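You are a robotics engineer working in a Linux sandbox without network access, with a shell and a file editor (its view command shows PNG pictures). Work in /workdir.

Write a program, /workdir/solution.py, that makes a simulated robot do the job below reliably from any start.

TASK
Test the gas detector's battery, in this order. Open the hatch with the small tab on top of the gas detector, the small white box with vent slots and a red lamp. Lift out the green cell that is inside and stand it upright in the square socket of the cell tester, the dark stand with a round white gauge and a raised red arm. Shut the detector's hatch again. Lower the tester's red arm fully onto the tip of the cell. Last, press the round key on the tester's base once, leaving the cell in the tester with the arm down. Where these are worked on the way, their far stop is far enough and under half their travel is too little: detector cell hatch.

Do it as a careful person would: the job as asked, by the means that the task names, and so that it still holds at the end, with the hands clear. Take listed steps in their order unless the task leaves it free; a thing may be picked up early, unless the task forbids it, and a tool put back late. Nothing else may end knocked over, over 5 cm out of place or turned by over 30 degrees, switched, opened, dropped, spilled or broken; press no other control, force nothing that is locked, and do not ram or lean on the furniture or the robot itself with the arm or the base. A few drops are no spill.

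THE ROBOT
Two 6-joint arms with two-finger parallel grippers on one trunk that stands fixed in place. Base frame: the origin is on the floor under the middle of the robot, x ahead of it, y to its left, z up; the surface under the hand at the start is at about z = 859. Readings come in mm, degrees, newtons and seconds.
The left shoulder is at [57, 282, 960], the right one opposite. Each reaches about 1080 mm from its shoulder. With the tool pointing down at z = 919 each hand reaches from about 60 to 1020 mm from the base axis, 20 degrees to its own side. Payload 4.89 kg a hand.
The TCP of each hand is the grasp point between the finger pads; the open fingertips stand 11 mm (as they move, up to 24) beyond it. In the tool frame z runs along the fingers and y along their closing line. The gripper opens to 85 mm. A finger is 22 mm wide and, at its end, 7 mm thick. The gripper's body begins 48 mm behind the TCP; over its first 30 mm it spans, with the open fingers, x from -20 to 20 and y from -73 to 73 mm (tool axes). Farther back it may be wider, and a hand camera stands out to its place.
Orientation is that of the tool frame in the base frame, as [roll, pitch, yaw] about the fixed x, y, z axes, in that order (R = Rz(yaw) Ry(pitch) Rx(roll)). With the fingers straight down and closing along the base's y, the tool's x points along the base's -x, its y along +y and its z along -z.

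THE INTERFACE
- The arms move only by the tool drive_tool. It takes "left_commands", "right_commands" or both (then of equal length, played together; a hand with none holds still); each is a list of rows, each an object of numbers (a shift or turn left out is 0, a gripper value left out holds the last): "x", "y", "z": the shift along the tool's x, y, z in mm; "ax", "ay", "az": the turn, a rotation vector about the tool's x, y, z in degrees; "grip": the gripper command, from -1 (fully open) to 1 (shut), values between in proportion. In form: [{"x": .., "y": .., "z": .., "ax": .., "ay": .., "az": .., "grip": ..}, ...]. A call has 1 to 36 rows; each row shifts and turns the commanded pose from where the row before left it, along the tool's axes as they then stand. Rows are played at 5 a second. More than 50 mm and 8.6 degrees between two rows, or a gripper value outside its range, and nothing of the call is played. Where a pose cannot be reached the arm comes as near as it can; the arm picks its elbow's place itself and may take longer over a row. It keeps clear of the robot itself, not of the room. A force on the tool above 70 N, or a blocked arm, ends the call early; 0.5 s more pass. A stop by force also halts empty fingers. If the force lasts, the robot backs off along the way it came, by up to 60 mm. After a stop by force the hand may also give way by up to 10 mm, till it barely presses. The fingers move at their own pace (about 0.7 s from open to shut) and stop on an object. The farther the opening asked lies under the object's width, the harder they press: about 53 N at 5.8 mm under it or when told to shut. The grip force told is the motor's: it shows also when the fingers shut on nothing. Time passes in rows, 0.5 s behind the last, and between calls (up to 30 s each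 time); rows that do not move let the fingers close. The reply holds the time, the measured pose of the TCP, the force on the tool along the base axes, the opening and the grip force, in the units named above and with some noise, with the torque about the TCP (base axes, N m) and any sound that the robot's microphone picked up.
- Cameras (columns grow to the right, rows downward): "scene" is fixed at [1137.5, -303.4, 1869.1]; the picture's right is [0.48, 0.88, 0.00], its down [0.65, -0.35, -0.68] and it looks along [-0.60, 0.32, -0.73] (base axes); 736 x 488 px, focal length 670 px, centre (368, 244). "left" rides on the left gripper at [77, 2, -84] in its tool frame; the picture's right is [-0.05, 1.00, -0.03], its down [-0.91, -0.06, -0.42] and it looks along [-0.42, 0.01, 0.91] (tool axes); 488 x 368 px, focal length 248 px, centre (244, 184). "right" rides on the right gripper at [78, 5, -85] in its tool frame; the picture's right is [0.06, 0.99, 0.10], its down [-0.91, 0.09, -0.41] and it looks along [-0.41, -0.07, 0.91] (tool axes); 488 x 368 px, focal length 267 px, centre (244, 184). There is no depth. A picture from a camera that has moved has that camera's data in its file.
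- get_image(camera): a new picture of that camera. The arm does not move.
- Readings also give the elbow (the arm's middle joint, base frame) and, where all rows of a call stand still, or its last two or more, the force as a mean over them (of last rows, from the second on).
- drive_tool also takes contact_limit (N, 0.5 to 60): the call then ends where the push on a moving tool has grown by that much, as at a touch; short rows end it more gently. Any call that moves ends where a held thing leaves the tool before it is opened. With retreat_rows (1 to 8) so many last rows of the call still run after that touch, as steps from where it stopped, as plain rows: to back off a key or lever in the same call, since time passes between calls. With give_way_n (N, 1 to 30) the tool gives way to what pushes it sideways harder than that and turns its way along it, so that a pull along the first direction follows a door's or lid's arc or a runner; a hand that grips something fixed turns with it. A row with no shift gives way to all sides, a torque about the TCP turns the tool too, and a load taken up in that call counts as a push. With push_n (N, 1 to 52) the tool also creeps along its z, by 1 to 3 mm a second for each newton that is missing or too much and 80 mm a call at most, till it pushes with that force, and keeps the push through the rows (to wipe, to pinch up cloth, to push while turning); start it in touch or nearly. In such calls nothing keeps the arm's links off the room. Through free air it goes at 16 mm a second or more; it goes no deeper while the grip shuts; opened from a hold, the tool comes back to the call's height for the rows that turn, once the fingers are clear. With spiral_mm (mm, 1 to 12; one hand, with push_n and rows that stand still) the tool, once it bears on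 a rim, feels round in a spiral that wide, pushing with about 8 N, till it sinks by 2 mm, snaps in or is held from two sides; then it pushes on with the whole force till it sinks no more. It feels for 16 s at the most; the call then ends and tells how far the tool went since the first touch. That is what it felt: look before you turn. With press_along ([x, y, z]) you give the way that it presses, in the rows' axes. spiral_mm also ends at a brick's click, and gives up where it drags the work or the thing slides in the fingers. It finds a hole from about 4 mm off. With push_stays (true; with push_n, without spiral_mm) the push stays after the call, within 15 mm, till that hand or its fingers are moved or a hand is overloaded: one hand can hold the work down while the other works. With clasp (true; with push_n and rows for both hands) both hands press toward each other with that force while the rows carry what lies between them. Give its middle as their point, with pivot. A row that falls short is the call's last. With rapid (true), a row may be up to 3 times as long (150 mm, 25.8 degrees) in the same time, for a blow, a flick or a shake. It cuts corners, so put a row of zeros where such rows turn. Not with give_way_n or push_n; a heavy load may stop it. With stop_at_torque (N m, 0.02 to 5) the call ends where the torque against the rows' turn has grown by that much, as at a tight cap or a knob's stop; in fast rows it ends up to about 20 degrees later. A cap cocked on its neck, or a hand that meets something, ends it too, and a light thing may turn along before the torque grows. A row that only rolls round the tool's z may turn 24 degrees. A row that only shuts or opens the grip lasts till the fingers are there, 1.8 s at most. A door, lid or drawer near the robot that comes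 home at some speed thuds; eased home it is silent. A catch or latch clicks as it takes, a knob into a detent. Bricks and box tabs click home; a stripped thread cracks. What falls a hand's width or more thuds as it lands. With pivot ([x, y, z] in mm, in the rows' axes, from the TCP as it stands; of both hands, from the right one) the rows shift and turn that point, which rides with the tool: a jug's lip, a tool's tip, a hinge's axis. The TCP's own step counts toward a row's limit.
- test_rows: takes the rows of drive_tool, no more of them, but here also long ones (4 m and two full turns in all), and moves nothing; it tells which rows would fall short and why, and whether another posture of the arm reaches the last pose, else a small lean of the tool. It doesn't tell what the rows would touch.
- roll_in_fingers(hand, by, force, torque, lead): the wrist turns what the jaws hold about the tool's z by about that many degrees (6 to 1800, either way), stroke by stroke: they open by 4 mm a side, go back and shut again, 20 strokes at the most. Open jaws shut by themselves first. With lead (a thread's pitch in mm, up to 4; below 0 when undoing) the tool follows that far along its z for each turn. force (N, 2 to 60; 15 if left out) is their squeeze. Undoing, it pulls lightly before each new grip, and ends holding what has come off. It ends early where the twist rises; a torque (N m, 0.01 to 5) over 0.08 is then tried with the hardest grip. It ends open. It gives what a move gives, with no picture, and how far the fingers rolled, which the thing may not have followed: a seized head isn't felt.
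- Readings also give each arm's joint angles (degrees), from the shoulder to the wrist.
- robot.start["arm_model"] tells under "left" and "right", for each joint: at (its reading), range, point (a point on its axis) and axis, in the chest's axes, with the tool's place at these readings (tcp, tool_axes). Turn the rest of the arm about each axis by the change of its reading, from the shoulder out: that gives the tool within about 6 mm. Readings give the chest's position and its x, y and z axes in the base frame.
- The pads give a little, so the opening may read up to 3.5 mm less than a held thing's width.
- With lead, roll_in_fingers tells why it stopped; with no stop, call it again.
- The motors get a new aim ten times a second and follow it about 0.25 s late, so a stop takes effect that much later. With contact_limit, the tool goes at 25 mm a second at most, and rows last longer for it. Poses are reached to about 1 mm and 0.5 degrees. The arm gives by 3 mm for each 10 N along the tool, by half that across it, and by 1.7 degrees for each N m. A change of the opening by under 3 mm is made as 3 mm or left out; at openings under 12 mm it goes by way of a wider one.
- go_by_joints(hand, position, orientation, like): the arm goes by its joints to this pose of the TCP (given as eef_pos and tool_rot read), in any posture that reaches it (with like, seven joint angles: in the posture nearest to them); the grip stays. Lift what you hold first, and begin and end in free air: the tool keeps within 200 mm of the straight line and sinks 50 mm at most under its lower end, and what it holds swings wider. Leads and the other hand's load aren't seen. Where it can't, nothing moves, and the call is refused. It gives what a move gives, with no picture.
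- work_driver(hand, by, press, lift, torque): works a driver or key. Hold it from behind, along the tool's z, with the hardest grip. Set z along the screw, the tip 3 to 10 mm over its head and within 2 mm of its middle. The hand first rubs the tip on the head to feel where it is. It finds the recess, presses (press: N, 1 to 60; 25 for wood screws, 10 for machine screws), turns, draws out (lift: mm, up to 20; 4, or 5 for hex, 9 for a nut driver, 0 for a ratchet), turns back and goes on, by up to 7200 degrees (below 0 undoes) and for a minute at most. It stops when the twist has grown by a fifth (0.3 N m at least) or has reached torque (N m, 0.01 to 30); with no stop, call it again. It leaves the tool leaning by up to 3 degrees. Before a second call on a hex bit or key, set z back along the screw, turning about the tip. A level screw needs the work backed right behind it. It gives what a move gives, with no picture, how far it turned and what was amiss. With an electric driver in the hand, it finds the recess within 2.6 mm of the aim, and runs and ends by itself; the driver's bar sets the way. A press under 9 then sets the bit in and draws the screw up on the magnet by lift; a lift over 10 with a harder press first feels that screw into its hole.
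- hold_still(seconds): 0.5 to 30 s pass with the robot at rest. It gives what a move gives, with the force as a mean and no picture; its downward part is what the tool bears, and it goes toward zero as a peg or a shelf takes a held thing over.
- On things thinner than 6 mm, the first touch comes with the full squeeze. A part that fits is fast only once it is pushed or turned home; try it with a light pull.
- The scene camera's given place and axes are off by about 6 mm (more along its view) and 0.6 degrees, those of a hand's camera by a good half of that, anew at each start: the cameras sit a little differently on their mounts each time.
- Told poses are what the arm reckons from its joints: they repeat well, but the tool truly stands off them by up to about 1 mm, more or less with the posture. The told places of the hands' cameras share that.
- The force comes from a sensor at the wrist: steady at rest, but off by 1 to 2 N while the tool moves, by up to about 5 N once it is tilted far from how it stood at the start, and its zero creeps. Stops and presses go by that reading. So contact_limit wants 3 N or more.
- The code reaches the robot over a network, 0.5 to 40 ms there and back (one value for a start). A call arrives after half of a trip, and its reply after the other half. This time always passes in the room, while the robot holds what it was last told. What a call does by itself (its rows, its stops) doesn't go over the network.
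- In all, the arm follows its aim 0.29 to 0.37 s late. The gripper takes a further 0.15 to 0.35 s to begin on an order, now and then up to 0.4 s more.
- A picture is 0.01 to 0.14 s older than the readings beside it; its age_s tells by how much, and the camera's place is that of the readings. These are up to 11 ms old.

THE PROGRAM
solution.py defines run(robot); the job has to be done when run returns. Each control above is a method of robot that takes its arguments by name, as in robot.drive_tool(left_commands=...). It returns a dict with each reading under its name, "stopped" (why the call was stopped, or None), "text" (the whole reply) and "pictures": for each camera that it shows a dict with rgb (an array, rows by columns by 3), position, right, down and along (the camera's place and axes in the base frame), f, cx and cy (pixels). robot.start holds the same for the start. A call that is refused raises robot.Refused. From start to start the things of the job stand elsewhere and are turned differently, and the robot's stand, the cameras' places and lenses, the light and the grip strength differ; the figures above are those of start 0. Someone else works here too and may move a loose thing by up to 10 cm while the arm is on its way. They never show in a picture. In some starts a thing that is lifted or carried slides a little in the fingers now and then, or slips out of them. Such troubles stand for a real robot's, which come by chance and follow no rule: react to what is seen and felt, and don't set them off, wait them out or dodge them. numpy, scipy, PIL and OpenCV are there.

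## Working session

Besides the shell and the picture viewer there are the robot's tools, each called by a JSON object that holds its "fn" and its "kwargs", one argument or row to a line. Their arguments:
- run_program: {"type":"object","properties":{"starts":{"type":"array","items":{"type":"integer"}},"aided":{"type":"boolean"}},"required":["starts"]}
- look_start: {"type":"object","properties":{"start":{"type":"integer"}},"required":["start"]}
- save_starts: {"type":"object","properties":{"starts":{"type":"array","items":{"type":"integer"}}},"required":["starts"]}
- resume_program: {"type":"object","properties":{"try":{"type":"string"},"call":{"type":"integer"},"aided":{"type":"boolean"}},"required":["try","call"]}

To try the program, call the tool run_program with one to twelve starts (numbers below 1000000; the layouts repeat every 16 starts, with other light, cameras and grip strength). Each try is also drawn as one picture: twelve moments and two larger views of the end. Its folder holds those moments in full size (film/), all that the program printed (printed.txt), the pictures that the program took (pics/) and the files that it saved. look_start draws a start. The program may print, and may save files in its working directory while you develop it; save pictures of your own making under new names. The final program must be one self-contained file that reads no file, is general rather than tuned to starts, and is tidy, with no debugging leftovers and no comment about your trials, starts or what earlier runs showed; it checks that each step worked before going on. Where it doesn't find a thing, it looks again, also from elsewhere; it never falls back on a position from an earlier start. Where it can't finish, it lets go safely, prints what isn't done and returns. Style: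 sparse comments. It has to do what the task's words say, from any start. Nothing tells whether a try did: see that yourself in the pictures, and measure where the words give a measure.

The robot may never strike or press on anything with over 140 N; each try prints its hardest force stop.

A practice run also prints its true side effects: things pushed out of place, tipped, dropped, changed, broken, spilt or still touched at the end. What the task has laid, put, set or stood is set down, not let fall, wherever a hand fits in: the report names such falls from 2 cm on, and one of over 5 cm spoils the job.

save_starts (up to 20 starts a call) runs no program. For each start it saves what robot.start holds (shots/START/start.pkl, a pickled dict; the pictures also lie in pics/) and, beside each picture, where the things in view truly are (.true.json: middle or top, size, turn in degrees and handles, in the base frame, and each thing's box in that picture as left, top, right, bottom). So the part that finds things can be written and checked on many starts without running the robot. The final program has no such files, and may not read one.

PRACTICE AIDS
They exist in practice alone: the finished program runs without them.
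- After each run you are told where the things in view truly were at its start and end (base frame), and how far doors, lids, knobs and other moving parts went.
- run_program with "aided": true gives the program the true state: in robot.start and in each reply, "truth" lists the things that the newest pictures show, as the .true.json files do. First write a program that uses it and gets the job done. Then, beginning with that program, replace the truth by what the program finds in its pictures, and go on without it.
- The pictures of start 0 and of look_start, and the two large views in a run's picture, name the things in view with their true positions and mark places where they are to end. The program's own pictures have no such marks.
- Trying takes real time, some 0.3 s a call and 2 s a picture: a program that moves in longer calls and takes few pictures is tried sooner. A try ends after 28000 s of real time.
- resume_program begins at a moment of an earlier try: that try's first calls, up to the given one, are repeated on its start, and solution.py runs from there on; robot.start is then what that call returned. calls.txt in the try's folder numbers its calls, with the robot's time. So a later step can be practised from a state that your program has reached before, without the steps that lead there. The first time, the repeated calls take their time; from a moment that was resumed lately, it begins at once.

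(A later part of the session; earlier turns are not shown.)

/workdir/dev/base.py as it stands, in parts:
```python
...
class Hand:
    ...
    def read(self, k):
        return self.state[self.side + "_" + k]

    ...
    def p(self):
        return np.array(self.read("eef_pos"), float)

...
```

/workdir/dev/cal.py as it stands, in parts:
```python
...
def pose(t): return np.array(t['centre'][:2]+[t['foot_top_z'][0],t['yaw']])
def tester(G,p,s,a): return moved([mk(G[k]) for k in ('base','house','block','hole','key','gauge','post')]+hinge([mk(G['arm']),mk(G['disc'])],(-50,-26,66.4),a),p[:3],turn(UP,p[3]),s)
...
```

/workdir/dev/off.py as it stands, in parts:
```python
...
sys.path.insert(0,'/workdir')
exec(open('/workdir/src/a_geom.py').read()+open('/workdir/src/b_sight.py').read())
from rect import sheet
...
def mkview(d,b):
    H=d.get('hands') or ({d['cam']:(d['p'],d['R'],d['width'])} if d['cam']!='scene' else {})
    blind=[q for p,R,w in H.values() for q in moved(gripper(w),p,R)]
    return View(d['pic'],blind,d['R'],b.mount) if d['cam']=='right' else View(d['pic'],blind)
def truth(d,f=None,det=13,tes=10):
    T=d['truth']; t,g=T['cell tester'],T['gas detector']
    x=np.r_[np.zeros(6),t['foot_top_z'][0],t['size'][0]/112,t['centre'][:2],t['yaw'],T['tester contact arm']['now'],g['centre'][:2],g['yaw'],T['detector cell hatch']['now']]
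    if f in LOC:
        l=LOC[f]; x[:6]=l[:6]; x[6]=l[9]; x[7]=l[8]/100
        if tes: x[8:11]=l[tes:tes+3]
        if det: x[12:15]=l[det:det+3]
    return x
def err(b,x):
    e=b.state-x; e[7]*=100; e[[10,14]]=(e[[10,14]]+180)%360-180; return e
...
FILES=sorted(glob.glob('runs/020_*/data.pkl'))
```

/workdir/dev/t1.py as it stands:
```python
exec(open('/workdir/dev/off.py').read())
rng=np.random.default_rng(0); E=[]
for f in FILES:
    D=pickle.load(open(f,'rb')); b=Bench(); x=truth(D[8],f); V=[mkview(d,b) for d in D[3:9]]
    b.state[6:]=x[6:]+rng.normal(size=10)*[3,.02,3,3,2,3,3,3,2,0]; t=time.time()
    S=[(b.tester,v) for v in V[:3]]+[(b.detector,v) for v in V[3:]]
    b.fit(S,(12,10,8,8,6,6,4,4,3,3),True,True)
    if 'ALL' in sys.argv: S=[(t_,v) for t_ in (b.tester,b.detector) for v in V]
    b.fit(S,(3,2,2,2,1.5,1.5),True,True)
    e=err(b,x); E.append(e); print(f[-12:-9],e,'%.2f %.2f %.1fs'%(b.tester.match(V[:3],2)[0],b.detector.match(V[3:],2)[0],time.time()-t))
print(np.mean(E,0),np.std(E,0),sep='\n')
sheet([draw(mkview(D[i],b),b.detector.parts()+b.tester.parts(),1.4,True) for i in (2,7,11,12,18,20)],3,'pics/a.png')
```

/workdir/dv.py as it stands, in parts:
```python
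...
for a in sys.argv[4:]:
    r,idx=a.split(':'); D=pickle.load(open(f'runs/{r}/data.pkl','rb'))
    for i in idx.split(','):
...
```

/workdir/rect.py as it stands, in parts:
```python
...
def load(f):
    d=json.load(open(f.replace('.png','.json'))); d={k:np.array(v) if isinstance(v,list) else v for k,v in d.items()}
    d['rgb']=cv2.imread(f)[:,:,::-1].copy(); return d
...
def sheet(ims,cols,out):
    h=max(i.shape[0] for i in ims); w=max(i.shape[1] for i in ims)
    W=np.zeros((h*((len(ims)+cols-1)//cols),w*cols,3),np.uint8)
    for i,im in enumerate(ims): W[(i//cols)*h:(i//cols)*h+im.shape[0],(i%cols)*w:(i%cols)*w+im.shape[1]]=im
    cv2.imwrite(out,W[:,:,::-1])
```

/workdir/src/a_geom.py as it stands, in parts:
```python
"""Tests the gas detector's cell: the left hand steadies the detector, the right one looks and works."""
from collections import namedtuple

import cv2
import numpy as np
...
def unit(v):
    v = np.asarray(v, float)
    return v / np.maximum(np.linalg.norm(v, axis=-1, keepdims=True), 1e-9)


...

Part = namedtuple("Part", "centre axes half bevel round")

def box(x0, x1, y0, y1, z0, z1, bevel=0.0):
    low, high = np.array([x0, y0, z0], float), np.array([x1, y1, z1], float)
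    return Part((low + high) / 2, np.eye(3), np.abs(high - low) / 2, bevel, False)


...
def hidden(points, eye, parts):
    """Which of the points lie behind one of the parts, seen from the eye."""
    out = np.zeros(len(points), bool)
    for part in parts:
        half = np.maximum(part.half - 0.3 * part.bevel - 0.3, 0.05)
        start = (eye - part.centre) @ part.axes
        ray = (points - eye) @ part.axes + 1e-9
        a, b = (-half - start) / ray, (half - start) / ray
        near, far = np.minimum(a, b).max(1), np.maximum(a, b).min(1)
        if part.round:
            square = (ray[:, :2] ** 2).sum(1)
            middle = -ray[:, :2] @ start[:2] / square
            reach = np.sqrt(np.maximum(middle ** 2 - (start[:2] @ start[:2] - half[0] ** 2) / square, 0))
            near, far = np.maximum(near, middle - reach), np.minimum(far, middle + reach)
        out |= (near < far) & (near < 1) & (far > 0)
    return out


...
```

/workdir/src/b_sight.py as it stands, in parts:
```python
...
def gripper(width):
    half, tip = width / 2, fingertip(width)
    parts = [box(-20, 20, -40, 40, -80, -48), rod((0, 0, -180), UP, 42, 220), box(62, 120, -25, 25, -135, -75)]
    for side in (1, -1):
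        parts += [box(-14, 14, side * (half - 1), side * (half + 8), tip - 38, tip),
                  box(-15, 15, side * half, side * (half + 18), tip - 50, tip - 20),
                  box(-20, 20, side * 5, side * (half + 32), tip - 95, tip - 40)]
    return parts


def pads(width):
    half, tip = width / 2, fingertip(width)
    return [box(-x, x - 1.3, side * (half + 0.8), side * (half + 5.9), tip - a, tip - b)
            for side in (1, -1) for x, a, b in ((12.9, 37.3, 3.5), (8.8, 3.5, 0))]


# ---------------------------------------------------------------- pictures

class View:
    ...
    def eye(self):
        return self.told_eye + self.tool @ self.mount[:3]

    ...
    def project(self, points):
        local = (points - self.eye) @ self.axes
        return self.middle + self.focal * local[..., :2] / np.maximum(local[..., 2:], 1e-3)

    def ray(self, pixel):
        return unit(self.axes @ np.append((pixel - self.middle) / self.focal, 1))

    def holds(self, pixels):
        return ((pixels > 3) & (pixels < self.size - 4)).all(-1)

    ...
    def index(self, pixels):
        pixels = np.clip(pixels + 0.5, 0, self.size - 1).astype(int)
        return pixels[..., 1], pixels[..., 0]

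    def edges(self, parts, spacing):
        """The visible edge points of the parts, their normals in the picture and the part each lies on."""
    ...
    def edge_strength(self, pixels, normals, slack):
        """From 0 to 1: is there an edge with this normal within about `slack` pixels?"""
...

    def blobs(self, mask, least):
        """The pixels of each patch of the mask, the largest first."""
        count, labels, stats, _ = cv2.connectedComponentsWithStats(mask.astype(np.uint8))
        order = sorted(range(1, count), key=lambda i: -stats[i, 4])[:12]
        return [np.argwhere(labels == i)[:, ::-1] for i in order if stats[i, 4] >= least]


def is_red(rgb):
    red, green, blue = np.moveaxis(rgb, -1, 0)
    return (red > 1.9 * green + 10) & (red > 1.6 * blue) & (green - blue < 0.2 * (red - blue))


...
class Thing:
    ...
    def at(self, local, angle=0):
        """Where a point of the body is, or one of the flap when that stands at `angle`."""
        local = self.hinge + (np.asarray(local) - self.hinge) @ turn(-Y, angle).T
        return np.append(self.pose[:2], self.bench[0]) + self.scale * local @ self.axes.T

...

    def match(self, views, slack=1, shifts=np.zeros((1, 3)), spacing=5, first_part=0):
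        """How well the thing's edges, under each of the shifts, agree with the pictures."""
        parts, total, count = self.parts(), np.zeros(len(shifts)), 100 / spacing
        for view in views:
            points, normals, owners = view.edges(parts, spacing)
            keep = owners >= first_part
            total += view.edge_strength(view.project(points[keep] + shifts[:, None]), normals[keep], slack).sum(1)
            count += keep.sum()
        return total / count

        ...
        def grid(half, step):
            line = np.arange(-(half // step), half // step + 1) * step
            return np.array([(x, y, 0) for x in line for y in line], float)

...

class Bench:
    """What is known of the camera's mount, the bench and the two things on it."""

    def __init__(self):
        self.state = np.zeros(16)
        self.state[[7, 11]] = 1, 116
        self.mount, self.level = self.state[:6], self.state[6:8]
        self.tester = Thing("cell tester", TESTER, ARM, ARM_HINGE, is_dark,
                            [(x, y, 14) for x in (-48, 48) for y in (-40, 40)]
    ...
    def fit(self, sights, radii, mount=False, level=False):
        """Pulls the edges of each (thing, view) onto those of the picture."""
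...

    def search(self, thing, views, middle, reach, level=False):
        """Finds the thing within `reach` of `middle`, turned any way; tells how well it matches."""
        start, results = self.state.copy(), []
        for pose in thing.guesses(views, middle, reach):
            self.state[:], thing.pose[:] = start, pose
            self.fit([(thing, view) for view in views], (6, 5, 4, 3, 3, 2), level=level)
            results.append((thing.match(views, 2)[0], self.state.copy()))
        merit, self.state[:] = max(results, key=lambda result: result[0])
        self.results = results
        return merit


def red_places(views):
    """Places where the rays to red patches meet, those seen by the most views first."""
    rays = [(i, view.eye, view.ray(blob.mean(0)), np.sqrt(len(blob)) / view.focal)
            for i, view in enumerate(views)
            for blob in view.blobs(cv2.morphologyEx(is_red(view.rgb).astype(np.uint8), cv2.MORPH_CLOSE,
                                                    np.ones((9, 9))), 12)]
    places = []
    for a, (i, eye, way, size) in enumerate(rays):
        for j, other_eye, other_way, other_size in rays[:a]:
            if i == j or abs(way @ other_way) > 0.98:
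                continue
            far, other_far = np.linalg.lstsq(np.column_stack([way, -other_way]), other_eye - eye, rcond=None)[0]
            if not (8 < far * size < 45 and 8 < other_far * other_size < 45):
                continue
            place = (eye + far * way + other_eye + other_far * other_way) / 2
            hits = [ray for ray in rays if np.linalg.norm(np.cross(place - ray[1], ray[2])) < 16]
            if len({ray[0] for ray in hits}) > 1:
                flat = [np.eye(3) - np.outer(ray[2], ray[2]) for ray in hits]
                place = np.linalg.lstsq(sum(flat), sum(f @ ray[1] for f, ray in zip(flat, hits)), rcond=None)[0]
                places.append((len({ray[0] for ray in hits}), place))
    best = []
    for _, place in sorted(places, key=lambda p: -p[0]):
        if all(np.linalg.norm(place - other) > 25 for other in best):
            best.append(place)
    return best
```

View /workdir/pics/a.png

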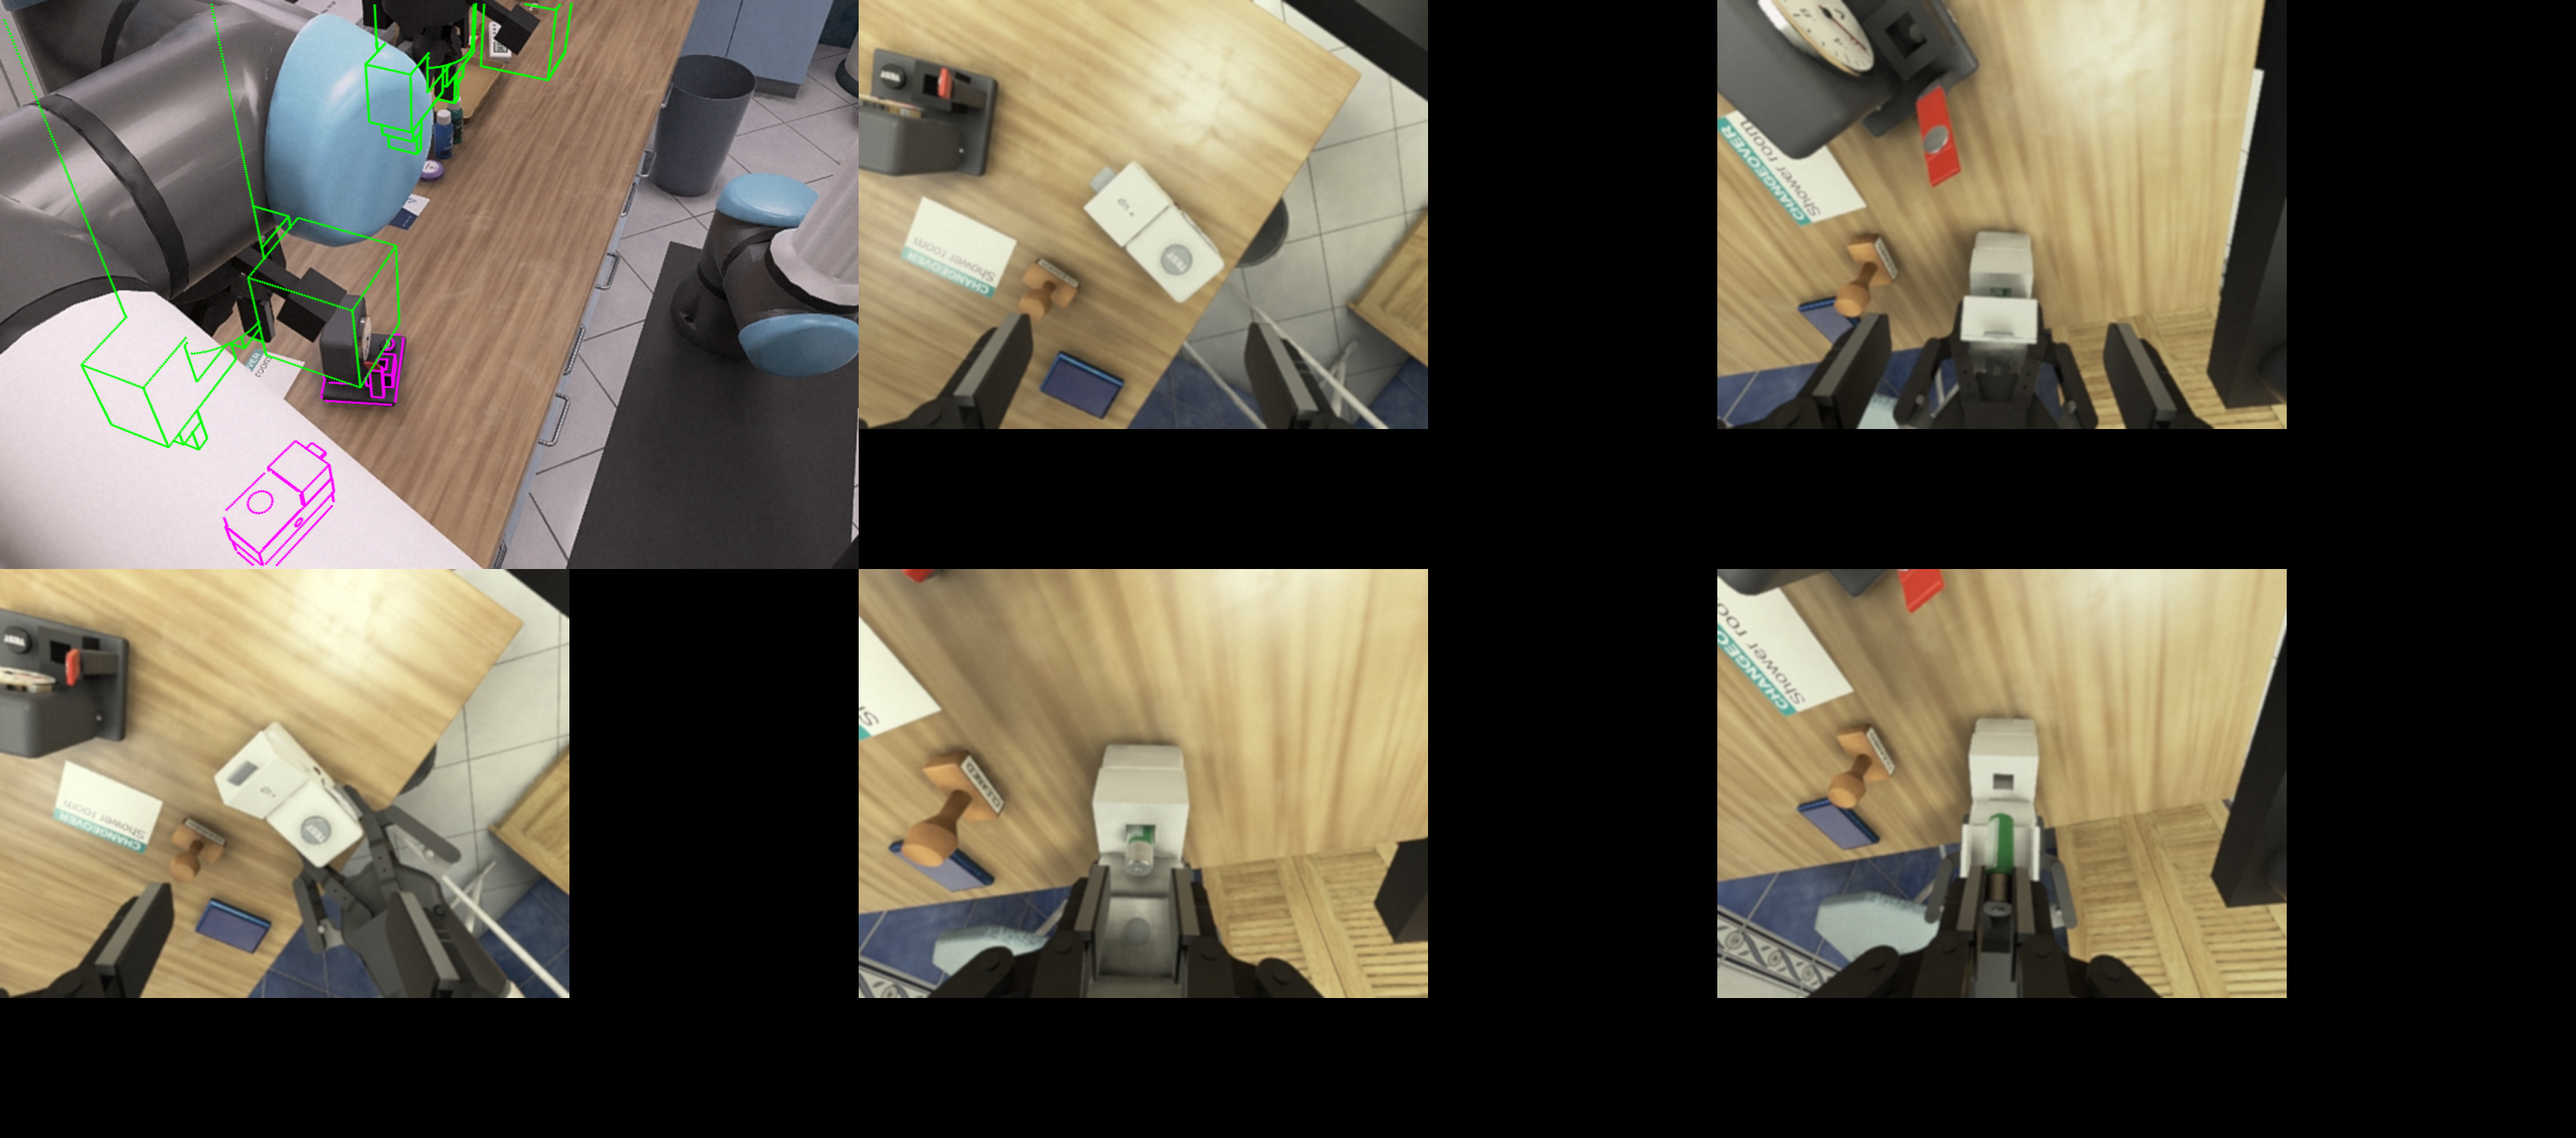

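```bash
cd /workdir && sed -i 's/out |= (near < far) & (near < 1) & (far > 0)/out |= (near < far) \& (near < 1) \& (near > 0)/' src/a_geom.py && sed -i 's/for i in (2,7,11,12,18,20)\],3/for i in (4,7,11,12,18,20)],3/; s/,1.4,True/,1.2,True/' dev/t1.py && python dev/t1.py; python dev/t1.py ALL
```

```text
101 [ 1.7  0.3 -2.4 -0.  -0.   0.1 -1.4  1.4 -0.   0.  -0.1  0.3 -0.2  0.4  0.1 -0.3] 0.61 0.58 1.3s
102 [-0.3  0.1  1.6  0.1 -0.  -0.2 -0.  -0.6 -0.  -0.1  0.3  0.4 -0.2 -0.1  0.2 -0.4] 0.64 0.66 1.2s
103 [-0.6 -0.2  2.   0.  -0.1 -0.   0.6 -1.   0.1 -0.   0.1 -0.2  0.3 -0.1 -0.2  0.2] 0.62 0.59 1.2s
104 [ 0.7  1.  -0.5  0.1 -0.   0.4 -0.7  0.4 -0.2 -0.3 -0.4  0.1  0.2 -0.1 -0.4 -1. ] 0.64 0.65 1.2s
106 [ 2.1  0.2 -4.4  0.1 -0.1  0.1 -1.   2.   0.5 -0.   0.   0.4  0.3  0.4 -0.3  0.3] 0.63 0.62 1.2s
107 [ 0.6  0.2 -0.9 -0.   0.   0.2 -0.5  0.6 -0.  -0.1 -0.2  0.1  0.3  0.  -0.5 -0.3] 0.65 0.64 1.2s
109 [ 0.8  0.6 -2.4  0.1 -0.   0.1 -0.4  1.   0.6 -0.  -0.1  0.3  0.5  0.6 -0.4 -0.2] 0.62 0.56 1.2s
110 [-0.3  0.4  0.4 -0.   0.1  0.1 -0.7 -0.  -0.3  0.1 -0.1 -7.  -0.2  0.1  0.  -0.4] 0.59 0.59 1.2s
111 [-0.1 -0.5  1.  -0.  -0.1 -0.3  0.3 -0.5  0.1  0.   0.3  1.  -0.2 -0.1  0.2 -0. ] 0.59 0.57 1.2s
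t96 [-0.7 -0.6  0.4 -0.   0.1 -0.3  0.2 -0.3  0.1  0.3  0.3  0.2 -0.1  0.1  0.2  0.1] 0.63 0.62 1.2s
t97 [-0.8 -0.2  1.2  0.  -0.   0.   1.2 -0.9 -0.  -0.   0.  -0.1  0.3 -0.2 -0.2 -0.4] 0.64 0.61 1.3s
t98 [-0.8  0.1  2.5  0.2 -0.  -0.3  0.6 -1.1 -0.  -0.1  0.3  0.7 -0.1 -0.3  0.3  0.4] 0.59 0.60 1.2s
[ 0.2  0.1 -0.1  0.1 -0.   0.  -0.2  0.1  0.1 -0.   0.  -0.3  0.1  0.1 -0.1 -0.2]
[1.  0.4 2.  0.1 0.1 0.2 0.7 0.9 0.2 0.1 0.2 2.1 0.3 0.2 0.3 0.4]
101 [ 1.  -0.1 -1.2  0.   0.  -0.2 -1.5  0.9  0.   0.1  0.2  0.3 -0.3  0.3  0.4  0.2] 0.61 0.58 1.4s
102 [ 0.2  0.3 -0.6  0.1  0.1  0.  -0.9  0.6  0.1 -0.2  0.  -0.1  0.   0.1 -0.  -0.3] 0.64 0.66 1.4s
103 [ 0.   0.1 -0.2  0.1 -0.  -0.2 -0.1  0.2  0.3 -0.1  0.3 -0.7  0.4  0.1 -0.1  0.7] 0.62 0.59 1.4s
104 [ 0.3  0.4 -0.6  0.1  0.1  0.2 -1.4  0.6 -0.1 -0.3 -0.2 -0.   0.1 -0.  -0.2 -0.5] 0.64 0.65 1.3s
106 [ 0.9  0.2 -2.2  0.1 -0.  -0.  -0.1  0.8  0.3 -0.   0.1  1.2  0.1  0.2 -0.  -1.2] 0.63 0.62 1.3s
107 [ 0.5  0.2 -0.9  0.1  0.   0.  -0.6  0.5 -0.  -0.1 -0.   0.6  0.2  0.  -0.3 -0.1] 0.65 0.64 1.3s
109 [ 0.5  0.1 -1.4  0.1 -0.  -0.1 -0.3  0.6  0.6  0.   0.1  0.4  0.4  0.5 -0.1  0. ] 0.62 0.55 1.4s
110 [ 0.5  0.6 -0.2  0.1  0.   0.  -1.1  0.3 -0.1  0.1  0.  -6.8 -0.1  0.2  0.1 -0.1] 0.59 0.59 1.4s
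111 [ 0.4  0.1 -0.5  0.1  0.  -0.1 -0.7  0.3  0.2 -0.1  0.1  0.3 -0.1  0.  -0.   0.2] 0.59 0.57 1.4s
t96 [-0.3 -0.2 -0.9 -0.   0.1 -0.1 -0.6  0.5  0.2  0.3  0.2  0.1 -0.2  0.2  0.  -0.2] 0.62 0.63 1.4s
t97 [ 0.  -0.1 -1.3  0.   0.1 -0.   0.2  0.5  0.1 -0.2  0.  -0.8  0.2 -0.  -0.2 -0.3] 0.64 0.61 1.4s
t98 [-0.5  0.8 -0.4  0.2  0.2  0.1 -0.4  0.2  0.2 -0.2  0.   0.3  0.1 -0.1 -0.1  0.8] 0.59 0.60 1.4s
[ 0.3  0.2 -0.9  0.1  0.  -0.  -0.6  0.5  0.2 -0.1  0.1 -0.4  0.1  0.1 -0.  -0.1]
[0.4 0.3 0.5 0.1 0.1 0.1 0.5 0.2 0.2 0.1 0.1 2.  0.2 0.2 0.2 0.5]
```

View /workdir/pics/a.png

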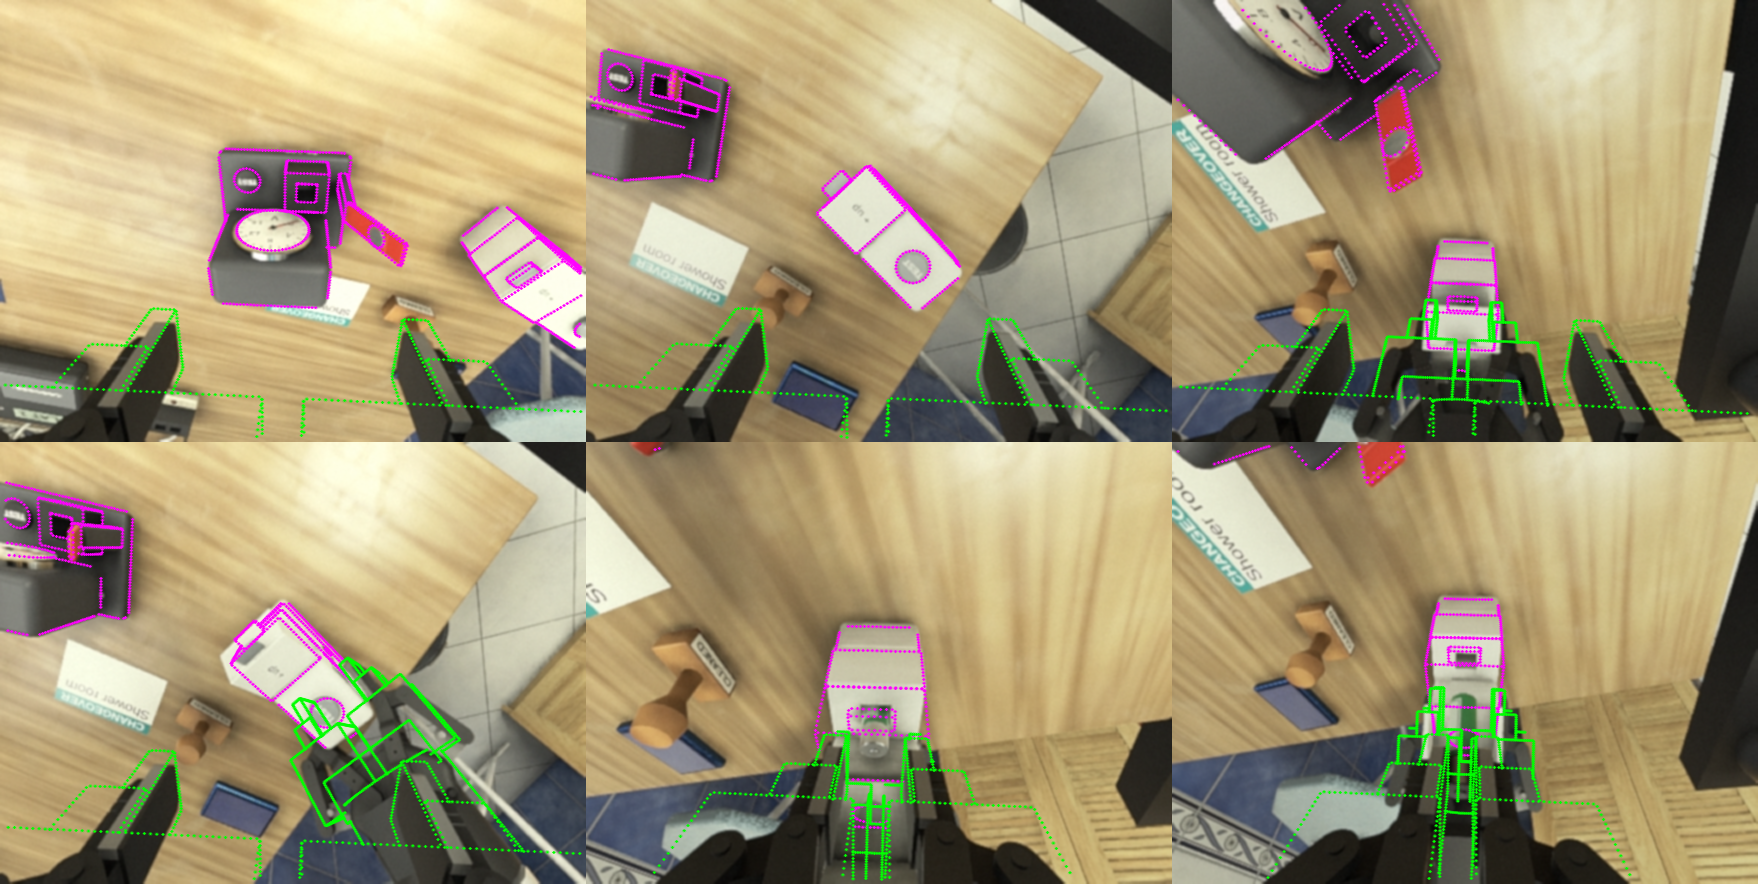

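```bash
cd /workdir && python - <<'E'
s=open('src/b_sight.py').read()
a=s.index('def pads('); b=s.index('# ---------------------------------------------------------------- pictures')
s=s[:a]+s[b:]
s=s.replace("box(-15, 15, side * half, side * (half + 18), tip - 50, tip - 20)","box(-15, 15, side * (half - 2), side * (half + 16), tip - 52, tip - 30)").replace("box(-20, 20, side * 5, side * (half + 32), tip - 95, tip - 40)","box(-20, 20, side * (half / 2 + 4), side * (half + 32), tip - 95, tip - 48)")
open('src/b_sight.py','w').write(s)
E
cat > dev/t2.py <<'E'
exec(open('/workdir/dev/off.py').read())
from multiprocessing import Pool
cv2.setNumThreads(1)
def one(f):
    D=pickle.load(open(f,'rb')); b=Bench(); x=truth(D[8],f); V=[mkview(d,b) for d in D[:3]]; t=time.time()
    P=red_places(V); b.state[:]=x; c=b.tester.at((-22,-25.5,66),x[11]); b.state[:]=Bench().state
    out=f[5:-9]+' '+' '.join(str((p-c).round()) for p in P)
    if not P: return out
    b.level[0]=P[0][2]-92
    m=b.search(b.tester,V,P[0],90,True); out+='\n    T %s %s %.1fs'%(np.array([r[0] for r in b.results])*100,err(b,x)[6:12],time.time()-t); t=time.time()
    m=b.search(b.detector,V,b.tester.pose.copy(),400); out+='\n    D %s %s %.1fs'%(np.array([r[0] for r in b.results])*100,err(b,x)[12:],time.time()-t)
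    return out
with Pool(2) as p:
    for o in p.imap(one,FILES+sorted(glob.glob('runs/009*/data.pkl'))): print(o,flush=True)
E
OMP_NUM_THREADS=1 python dev/t2.py
```

```text
020_start101 [ 3. -1. -2.]
    T [37.8 24.1 18.  18.6 19.3] [ 2.4  0.2 -0.2  2.  -0.1  0.6] 3.7s
    D [40.  33.3 13.8 13.9 13.9] [ 1.   1.6 -0.8  0.4] 12.7s
020_start102 [-11.  -1.   5.]
    T [52.5 35.6 24.7 22.9 19.7] [12.1 -2.4 -9.4  1.9  1.   2.4] 3.7s
    D [43.4 37.4 28.  36.1 20.2] [-8.6  1.1 -0.9  0.3] 12.8s
020_start103 [ -5. -11. -17.] [-2.  7. 10.]
    T [45.8 39.9 35.7 26.6 32.3] [-11.7  -1.7  -2.9   1.    1.7 -12.4] 3.7s
    D [14.2 14.9 12.9 14.1 11.5] [-344.4 -195.8 -139.3   -4.4] 12.6s
020_start104 [0. 1. 1.]
    T [39.4 20.6 18.4 17.2 13.2] [ 0.7  1.   0.6  1.1 -0.1 -1. ] 3.8s
    D [16.3 19.4 19.  17.6 20.7] [  98.8 -110.  -171.2   -0.5] 12.7s
020_start106 [-3. -0. -3.]
    T [45.3 26.  30.  22.9 23.5] [-5.5  2.8  2.2 -0.1  0.1  1.9] 3.9s
    D [16.5 19.3 17.7 17.2 18.9] [ 106.8 -238.2   25.2  -10.3] 13.0s
020_start107 [-2. -0. -0.]
    T [52.1 33.4 28.2 26.9 21.6] [-0.1 -0.9 -0.3 -0.4 -1.  -3.2] 3.7s
    D [30.5 24.8 20.5 26.9 22.3] [-0.9 -0.3 -0.6  3.1] 12.8s
020_start109 [ 10.  14. -30.] [ -3. -24.  39.]
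    T [34.4 34.  22.3 22.  21.3] [-33.    5.6  11.5   3.3   4.4  -9.8] 3.8s
    D [41.5 41.3 45.8 32.8 36.9] [15.  44.1 -0.5  0.4] 12.3s
020_start110 [ 5. -3. -7.]
    T [42.5 27.9 30.9 24.1 21.4] [-9.9  0.6  9.3 -8.7  0.3  1.9] 3.7s
    D [36.5 32.5 20.7 18.2 17.1] [ 3.3  0.4 -0.5 -2.5] 12.5s
020_start111 [-2. -0. -3.]
    T [44.2 24.5 18.6 19.2 23.9] [ 0.2 -0.2  2.  -0.1 -0.1  0.9] 3.8s
    D [39.4 34.1 18.  20.1 19. ] [ 0.2 -0.8  1.2 -2.6] 12.4s
020_start96 [ 3. -2. -5.]
    T [47.  29.3 25.1 23.6 22.2] [-0.4 -1.4  1.5 -3.5  0.5  0.1] 3.8s
    D [50.8 45.4 20.4 18.3 19.5] [ 0.1 -1.1  2.3  1.1] 12.7s
020_start97 [-0.  1. -9.]
    T [46.9 30.8 24.4 23.5 20.2] [-3.4 -1.2  0.1  0.3  1.1 -3.5] 4.0s
    D [40.7 34.  24.2 19.  19.5] [ 1.   1.4 -0.6  1.9] 12.9s
020_start98 [ 3. -3. -5.]
    T [48.2 26.8 27.7 30.9 27.4] [-5.8  1.8  6.4 -0.4  0.5 -0.1] 3.9s
    D [32.8 28.6 29.  20.3 19.9] [ 3.5  2.2  0.8 -3.8] 12.6s
009_start0 [ 4. -4. -6.]
    T [45.9 34.4 30.  18.3 16.5] [-1.9 -0.6  3.3  0.6  1.4 -2.9] 3.5s
    D [41.7 38.6 22.  22.3 17.9] [ 1.  -3.8  1.8 -6.8] 12.3s
009_start1 [ 2. -8. -9.] [-5.  9. 19.]
    T [39.7 31.1 22.1 21.2 22.4] [-5.4  2.   6.6  1.9  4.  -2. ] 3.7s
    D [27.5 25.6 17.2 12.5  9.1] [ 1.2 -8.3  1.3  4.5] 12.7s
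009_start12 [-4. -1. 11.] [  4. -15. -11.]
    T [37.3 27.3 27.  25.2 23.9] [ 9.6  3.  -5.2 -0.3  4.7 -0.4] 3.4s
    D [39.6 34.9 22.5 22.9 14.6] [-4.6 -5.  -0.7 -1. ] 12.9s
009_start13 
009_start15 [ 6. -3. -4.]
    T [39.4 34.5 22.4 24.7 22.1] [-6.   3.6  6.7 -3.   4.2  5.8] 3.6s
    D [41.  34.1 19.7 16.9 14.8] [4.9 1.9 1.8 3.4] 12.9s
009_start3 [-7. -2.  6.]
    T [54.4 26.8 22.8 26.  14.7] [10.5 -3.1 -8.8  1.6  0.8 -2.1] 3.5s
    D [34.4 29.4 25.4 22.5 16.2] [-7.7 -7.2 -2.5  0.4] 13.0s
009_start7 [ -4.  -6. -16.] [-38.   6.  16.] [ 29. -30. -47.]
    T [39.5 33.3 25.2 28.8 28.8] [-5.2 -1.9 -4.   5.8  2.1 -8.4] 3.5s
    D [14.4 15.9 11.2 14.  12.6] [-327.6 -305.6   79.3    2.3] 13.0s
009_start8 [ 0. -5. -4.]
    T [35.6 27.4 23.4 19.  25.2] [-7.8  3.7  2.3  2.3 -0.5 -2.8] 3.7s
    D [45.1 34.8 30.  24.3 32.1] [ 0.4 -6.1 -2.2 -1.6] 12.7s
```

```bash
cd /workdir && cat > dev/t3.py <<'E'
exec(open('/workdir/dev/off.py').read())
from multiprocessing import Pool
cv2.setNumThreads(1)
def one(f):
    rng=np.random.default_rng(int(f[-11:-9])); D=pickle.load(open(f,'rb')); b=Bench(); x=truth(D[8],f); V=[mkview(d,b) for d in D[3:9]]; out=[]
    for th,W,i in ((b.tester,V[:3],8),(b.detector,V[3:],12)):
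      for mag in (8,14,20,28):
        ok=0
        for k in range(4):
            b.state[:]=x; b.state[:6]=0; b.state[7]=1; b.state[11]=116; b.state[[6,i,i+1]]+=mag*unit(rng.normal(size=3)); b.state[i+2]+=rng.normal()*3
            S=[(th,v) for v in W]
            exec(sys.argv[1])
            e=err(b,x); good=np.abs(e[[i,i+1,i+2]]).max()<1.5 and abs(e[6])<3; ok+=good
            m=th.match(W,2)[0]
            if good!=(m>.5): print(f[-12:-9],th.name,good,round(m,2),e)
        out.append(ok)
    return out
with Pool(2) as p: print(np.mean(p.map(one,FILES),0)*25)
E
OMP_NUM_THREADS=1 python dev/t3.py "b.fit(S,(20,20,16,16,12,12,10,8,6,5,4,3,2,2),True,True)"; python - <<'E'
exec(open('/workdir/dev/off.py').read())
ims=[]
for r in ('009_start13','020_start109','009_start7'):
    D=pickle.load(open(f'runs/{r}/data.pkl','rb')); b=Bench()
    for d in D[:3]:
        v=mkview(d,b); b.state[:]=truth(D[8]); u=v.project(b.tester.at((-22,-25.5,66),b.state[11])).astype(int); m=is_red(v.rgb)
        im=np.pad(d['pic']['rgb'],((400,400),(400,400),(0,0))); m=np.pad(m,400); u=np.clip(u+400,50,1100); c=np.s_[u[1]-40:u[1]+40,u[0]-40:u[0]+40]
        ims+=[cv2.resize(im[c],None,fx=3,fy=3,interpolation=0),cv2.resize(im[c]*m[c][...,None],None,fx=3,fy=3,interpolation=0)]
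        print(r,v.rgb[v.index(v.project(b.tester.at((-38,-25.5,66),b.state[11])))],m.sum(),v.focal)
sheet(ims,6,'pics/a.png')
E
```

```text
103 gas detector False 0.59 [-1.4  0.4  2.8  0.1 -0.3 -0.   4.  -2.3  0.   0.   0.  -4.  -0.3  0.  -0.4  0.2]
103 gas detector False 0.54 [-1.   0.5  2.6 -0.  -0.7  0.   8.4 -4.   0.   0.   0.  -4.  -1.2  0.3 -0.6  2.6]
104 gas detector False 0.64 [ 1.5  0.7 -3.   0.2  0.1  0.4 -3.7  2.3  0.   0.   0.   3.6  0.4 -0.4 -0.3 -3.5]
109 cell tester False 0.58 [ 2.9  1.2 -2.2  0.1  0.1  0.2 -6.9  3.2  0.5  0.5  0.1 -6.7  0.   0.   0.   0. ]
t97 cell tester False 0.51 [-6.2 -2.8 -2.7  0.  -0.1  0.1 26.3 -9.1 -1.1 -2.3 -0.1 -0.2  0.   0.   0.   0. ]
101 gas detector False 0.53 [ 1.2 -0.5 -3.3  0.1 -0.1  0.1  3.5  0.2  0.   0.   0.  -4.   0.9 -1.2  0.2 -0.7]
102 gas detector False 0.53 [-0.8  4.9 -0.1  0.1 -0.  -0.3 10.9 -4.4  0.   0.   0.  -4.  -2.9  5.6  0.   0.4]
107 gas detector False 0.54 [ 0.5  1.5 -1.1 -0.2 -0.1  0.3  2.7 -1.4  0.   0.   0.  -4.  -0.7  2.4 -0.8 -8.8]
[ 97.9  81.2  22.9   6.2 100.   93.8  54.2  16.7]
009_start13 [123.4 100.4 103.7] 21 233.4
009_start13 [179.4  57.3  66.2] 238 245.3
009_start13 [156.4  38.9  40.2] 662 646.1
020_start109 [93.5 80.2 83.6] 8 243.7
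020_start109 [222.9  64.5  70.1] 257 230.8
020_start109 [220.7  87.   83.1] 357 670.4
009_start7 [172.2  76.6  77.5] 34 234.2
009_start7 [252.6 243.  251. ] 199 274.9
009_start7 [181.   58.3  52.8] 102 670.4
```

View /workdir/pics/a.png

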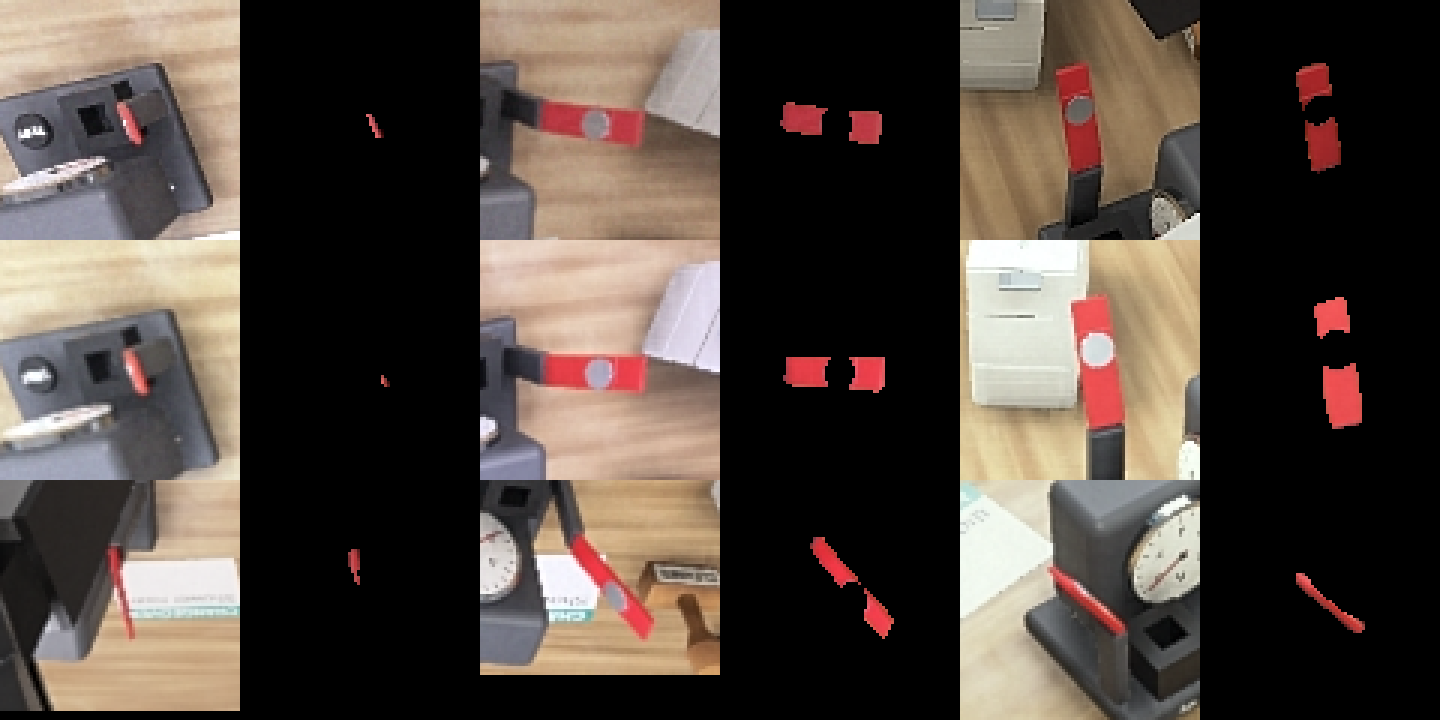

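```bash
cd /workdir && python - <<'E'
s=open('src/b_sight.py').read()
a=s.index('    def match(self'); b=s.index('class Bench:')
s=s[:a]+'''    def match(self, views, slack=2, shifts=np.zeros((1, 3)), spacing=4):
        """How well the thing's edges, under each of the shifts, agree with the pictures."""
        parts, total, count = self.parts(), np.zeros(len(shifts)), 100 / spacing
        for view in views:
            points, normals, _ = view.edges(parts, spacing)
            total += view.edge_strength(view.project(points + shifts[:, None]), normals, slack).sum(1)
            count += len(points)
        return total / count

    def guesses(self, views, middle, reach):
        """The likeliest poses within `reach` of `middle`, first by the thing's tone and then by its edges."""
        tones, near, tiles = [self.tone(view.rgb) for view in views], grid(30, 5), []

        def toned(points):
            pixels = [view.project(points + near[:, None]) for view in views]
            right = sum((tone[view.index(p)] & view.holds(p)).sum(1) for view, tone, p in zip(views, tones, pixels))
            return right / (sum(view.holds(p).sum(1) for view, p in zip(views, pixels)) + 0.2 * len(points))

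        for self.pose[:2] in grid(reach + 32, 65)[:, :2] + middle[:2]:
            if toned(self.at([(0, 0, 14)])).max() > 0.4:
                for self.pose[2] in range(0, 360, 8):
                    tiles.append((toned(self.at(self.spots)), self.pose.copy()))
        poses = []
        for share, self.pose[:] in sorted(tiles, key=lambda tile: -tile[0].max())[:240]:
            merit = self.match(views, 3, near, 12) * share
            poses.append((merit.max(), self.pose + np.append(near[merit.argmax()], 0)))
        return distinct(poses, 14)[:6]

    def nudge(self, views, shifts, turns, slack):
        """Takes the best of the poses close to the present one."""
        yaw, merits = self.pose[2], []
        for self.pose[2] in yaw + np.array(turns):
            merits.append(self.match(views, slack, shifts, 8))
        best_turn, best_shift = np.unravel_index(np.argmax(merits), np.shape(merits))
        self.pose[2] = yaw + turns[best_turn]
        self.pose[:2] += shifts[best_shift, :2]
        self.bench[0] += shifts[best_shift, 2]

    def scan_flap(self, views):
        merits = {}
        for self.pose[3] in range(0, 133, 3):
            merits[self.angle] = self.match(views, shifts=grid(1, 1)).max()
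        self.pose[3] = max(merits, key=merits.get)
        self.merits = merits


'''+s[b:]
s=s.replace("thing.match(views, 2)[0]","thing.match(views)[0]")
s=s.replace('''    def search(self''','''    def follow(self, thing, views):
        """Updates a thing that may have shifted a little and whose flap may have turned; tells the match."""
        sights = [(thing, view) for view in views]
        thing.nudge(views, grid(12, 2), (-6, -3, 0, 3, 6), 2)
        thing.scan_flap(views)
        self.fit(sights, (5, 4, 3))
        thing.scan_flap(views)
        self.fit(sights, (3, 2, 2, 1.5))
        return thing.match(views)[0]

    def search(self''')
a=s.index('def red_places')
s=s[:a]+'''def red_places(views):
    """Places where the rays to red patches meet, those seen by the most views first."""
    Ray = namedtuple("Ray", "view way size")
    rays = [Ray(view, view.ray((blob.min(0) + blob.max(0)) / 2), np.sqrt(len(blob)) / view.focal)
            for view in views for blob in view.blobs(is_red, 0.05)]
    places = []
    for one, other in combinations(rays, 2):
        if one.view is other.view or abs(one.way @ other.way) > 0.98:
            continue
        place = meeting([one, other])
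        hits = [ray for ray in rays if np.linalg.norm(np.cross(place - ray.view.eye, ray.way)) < 16
                and 4 < (place - ray.view.eye) @ ray.way * ray.size < 45]
        count = len({ray.view for ray in hits})
        if count > 1:
            places.append((count + sum(ray.size for ray in hits), meeting(hits)))
    return distinct(places, 25)


def meeting(rays):
    flat = [np.eye(3) - np.outer(ray.way, ray.way) for ray in rays]
    return np.linalg.lstsq(sum(flat), sum(f @ ray.view.eye for f, ray in zip(flat, rays)), rcond=None)[0]
'''
a=s.index('    def blobs('); b=s.index('def is_red')
s=s[:a]+'''    def blobs(self, colour, bridge):
        """The pixels of the largest patches of a colour; gaps up to `bridge` radians are closed."""
        kernel = np.ones((int(bridge * self.focal) | 1,) * 2)
        mask = cv2.morphologyEx(colour(self.rgb).astype(np.uint8), cv2.MORPH_CLOSE, kernel)
        count, labels, stats, _ = cv2.connectedComponentsWithStats(mask)
        order = sorted(range(1, count), key=lambda i: -stats[i, 4])[:12]
        return [np.argwhere(labels == i)[:, ::-1] for i in order if stats[i, 4] >= 10]


'''+s[b:]
s=s.replace("(red > 1.9 * green + 10) & (red > 1.6 * blue)","(red > 1.7 * green + 12) & (red > 1.5 * blue)")
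open('src/b_sight.py','w').write(s)
s=open('src/a_geom.py').read()
s=s.replace("from collections import namedtuple\n","from collections import namedtuple\nfrom itertools import combinations\n")
s=s.replace('''Part = namedtuple''','''def grid(reach, step, rise=0):
    flat, high = (np.arange(-(span // step), span // step + 1) * step for span in (reach, rise))
    return np.stack(np.meshgrid(flat, flat, high), -1).reshape(-1, 3).astype(float)


def distinct(rated, apart):
    """The vectors of (merit, vector) pairs, best first, without those close to a better one."""
    best = []
    for _, vector in sorted(rated, key=lambda pair: -pair[0]):
        if all(np.linalg.norm(vector - other) > apart for other in best):
            best.append(vector)
    return best


Part = namedtuple''',1)
open('src/a_geom.py','w').write(s)
E
OMP_NUM_THREADS=1 python dev/t3.py "th.nudge(W,grid(30,5,30),(-6,0,6),5); b.fit(S,(12,10,8,8,6,5,4,3,2,2),True,True)"
cat > dev/t4.py <<'E'
exec(open('/workdir/dev/off.py').read())
from multiprocessing import Pool
cv2.setNumThreads(1)
def one(f):
    D=pickle.load(open(f,'rb')); b=Bench(); b.state[:]=truth(D[8],f); out=f[-12:-9]
    for i in (12,14,16,26,28,30,32,24,36):
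        V=[mkview(d,b) for d in D[i:i+2]]; x=truth(D[i+1]); th,k=(b.tester,8) if i in(24,36) else (b.detector,12)
        m=b.follow(th,V); e=err(b,x)[k:k+4]; o=max(v for a,v in th.merits.items() if abs(a-th.angle)>10)
        out+=' |%.1f %4.1f %2d/%2d'%(np.hypot(*e[:2]),e[3],m*100,o*100)
    return out
with Pool(2) as p:
    for o in p.imap(one,FILES): print(o,flush=True)
E
time OMP_NUM_THREADS=1 python dev/t4.py
```

```text
[100. 100. 100. 100. 100. 100. 100. 100.]
101 |0.2 -0.3 52/41 |0.2  0.2 51/41 |0.1 -0.3 50/39 |0.3 -0.5 50/39 |0.2  0.1 51/41 |0.2 -0.3 51/43 |0.4  0.3 51/43 |0.2  0.4 55/50 |0.6  0.7 55/51
102 |0.3 -0.5 57/49 |0.4 -1.0 53/45 |0.6 -0.2 51/39 |0.5  0.1 54/44 |0.5  0.1 56/46 |0.5 -0.4 57/44 |0.6 -0.8 57/46 |0.3  0.1 60/54 |0.3  1.4 61/58
103 |0.4 -0.2 58/49 |0.3 -0.0 56/44 |0.3  0.3 54/47 |1.5  0.3 55/48 |1.3  0.3 56/44 |1.0  1.1 57/48 |1.0  0.5 56/46 |0.2 -0.2 58/51 |0.4  1.3 59/56
104 |0.6 -1.1 55/45 |0.6  0.5 55/45 |0.8  0.5 52/42 |0.6  0.5 52/42 |0.4  0.5 56/46 |0.6 -0.7 55/45 |0.6 -0.3 56/46 |0.5  0.4 60/53 |0.5  1.1 61/58
106 |0.8  0.5 55/45 |0.4  0.2 54/43 |0.3 -0.1 51/41 |0.4  0.2 50/43 |0.7  0.2 54/42 |0.4 -0.6 55/47 |0.5 -1.2 55/48 |0.2  0.2 60/55 |0.3  1.1 59/57
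107 |0.4 -0.6 53/42 |0.4  0.2 51/40 |0.3 -0.5 50/38 |0.4 -0.2 48/37 |0.2  0.4 54/41 |0.6 -2.4 51/44 |0.6 -0.9 55/45 |0.3  0.5 61/56 |0.4  1.4 60/57
109 |0.5 -2.0 51/44 |0.6 -0.1 52/37 |0.9 -0.9 50/40 |1.3 -1.3 50/43 |2.7 -0.5 47/34 |0.6 -1.6 51/44 |0.7 -0.3 50/42 |0.4  0.6 56/53 |1.1  0.7 57/53
110 |0.8 -0.4 54/42 |0.5 -0.0 51/40 |0.8 -0.6 51/41 |0.7 -0.7 52/42 |0.6  0.1 55/39 |0.7 -0.4 56/46 |0.7 -0.4 53/43 |0.4  0.1 58/53 |0.3  1.8 58/55
111 |0.6 -0.3 51/45 |0.4  0.4 48/39 |0.2  0.0 50/44 |0.4 -0.1 50/41 |0.1  0.7 50/42 |0.3 -1.0 49/44 |0.2 -0.2 48/41 |0.2  1.1 56/52 |0.3  0.8 55/52
t96 |0.4 -0.9 59/50 |0.7  0.3 54/43 |0.3 -0.3 55/44 |0.2 -0.5 56/44 |0.3  0.2 55/45 |0.4 -0.7 57/48 |0.5 -0.5 56/46 |0.5  0.5 59/53 |0.8  0.9 59/55
t97 |0.2  0.6 53/41 |0.0  0.5 50/40 |0.4 -0.4 49/40 |0.2 -0.4 51/40 |0.2  0.2 50/40 |0.4 -0.3 55/44 |0.4 -0.2 55/44 |0.4  0.0 59/53 |0.4  1.5 59/55
t98 |0.5 -0.8 52/43 |0.3  0.4 53/42 |0.1 -0.3 49/38 |0.3  0.0 49/41 |0.3  0.3 52/43 |0.4 -0.5 52/42 |0.5  0.1 53/45 |0.6  0.1 56/50 |0.6  0.6 56/54
real	0m49.571s
user	1m36.383s
sys	0m0.691s
```

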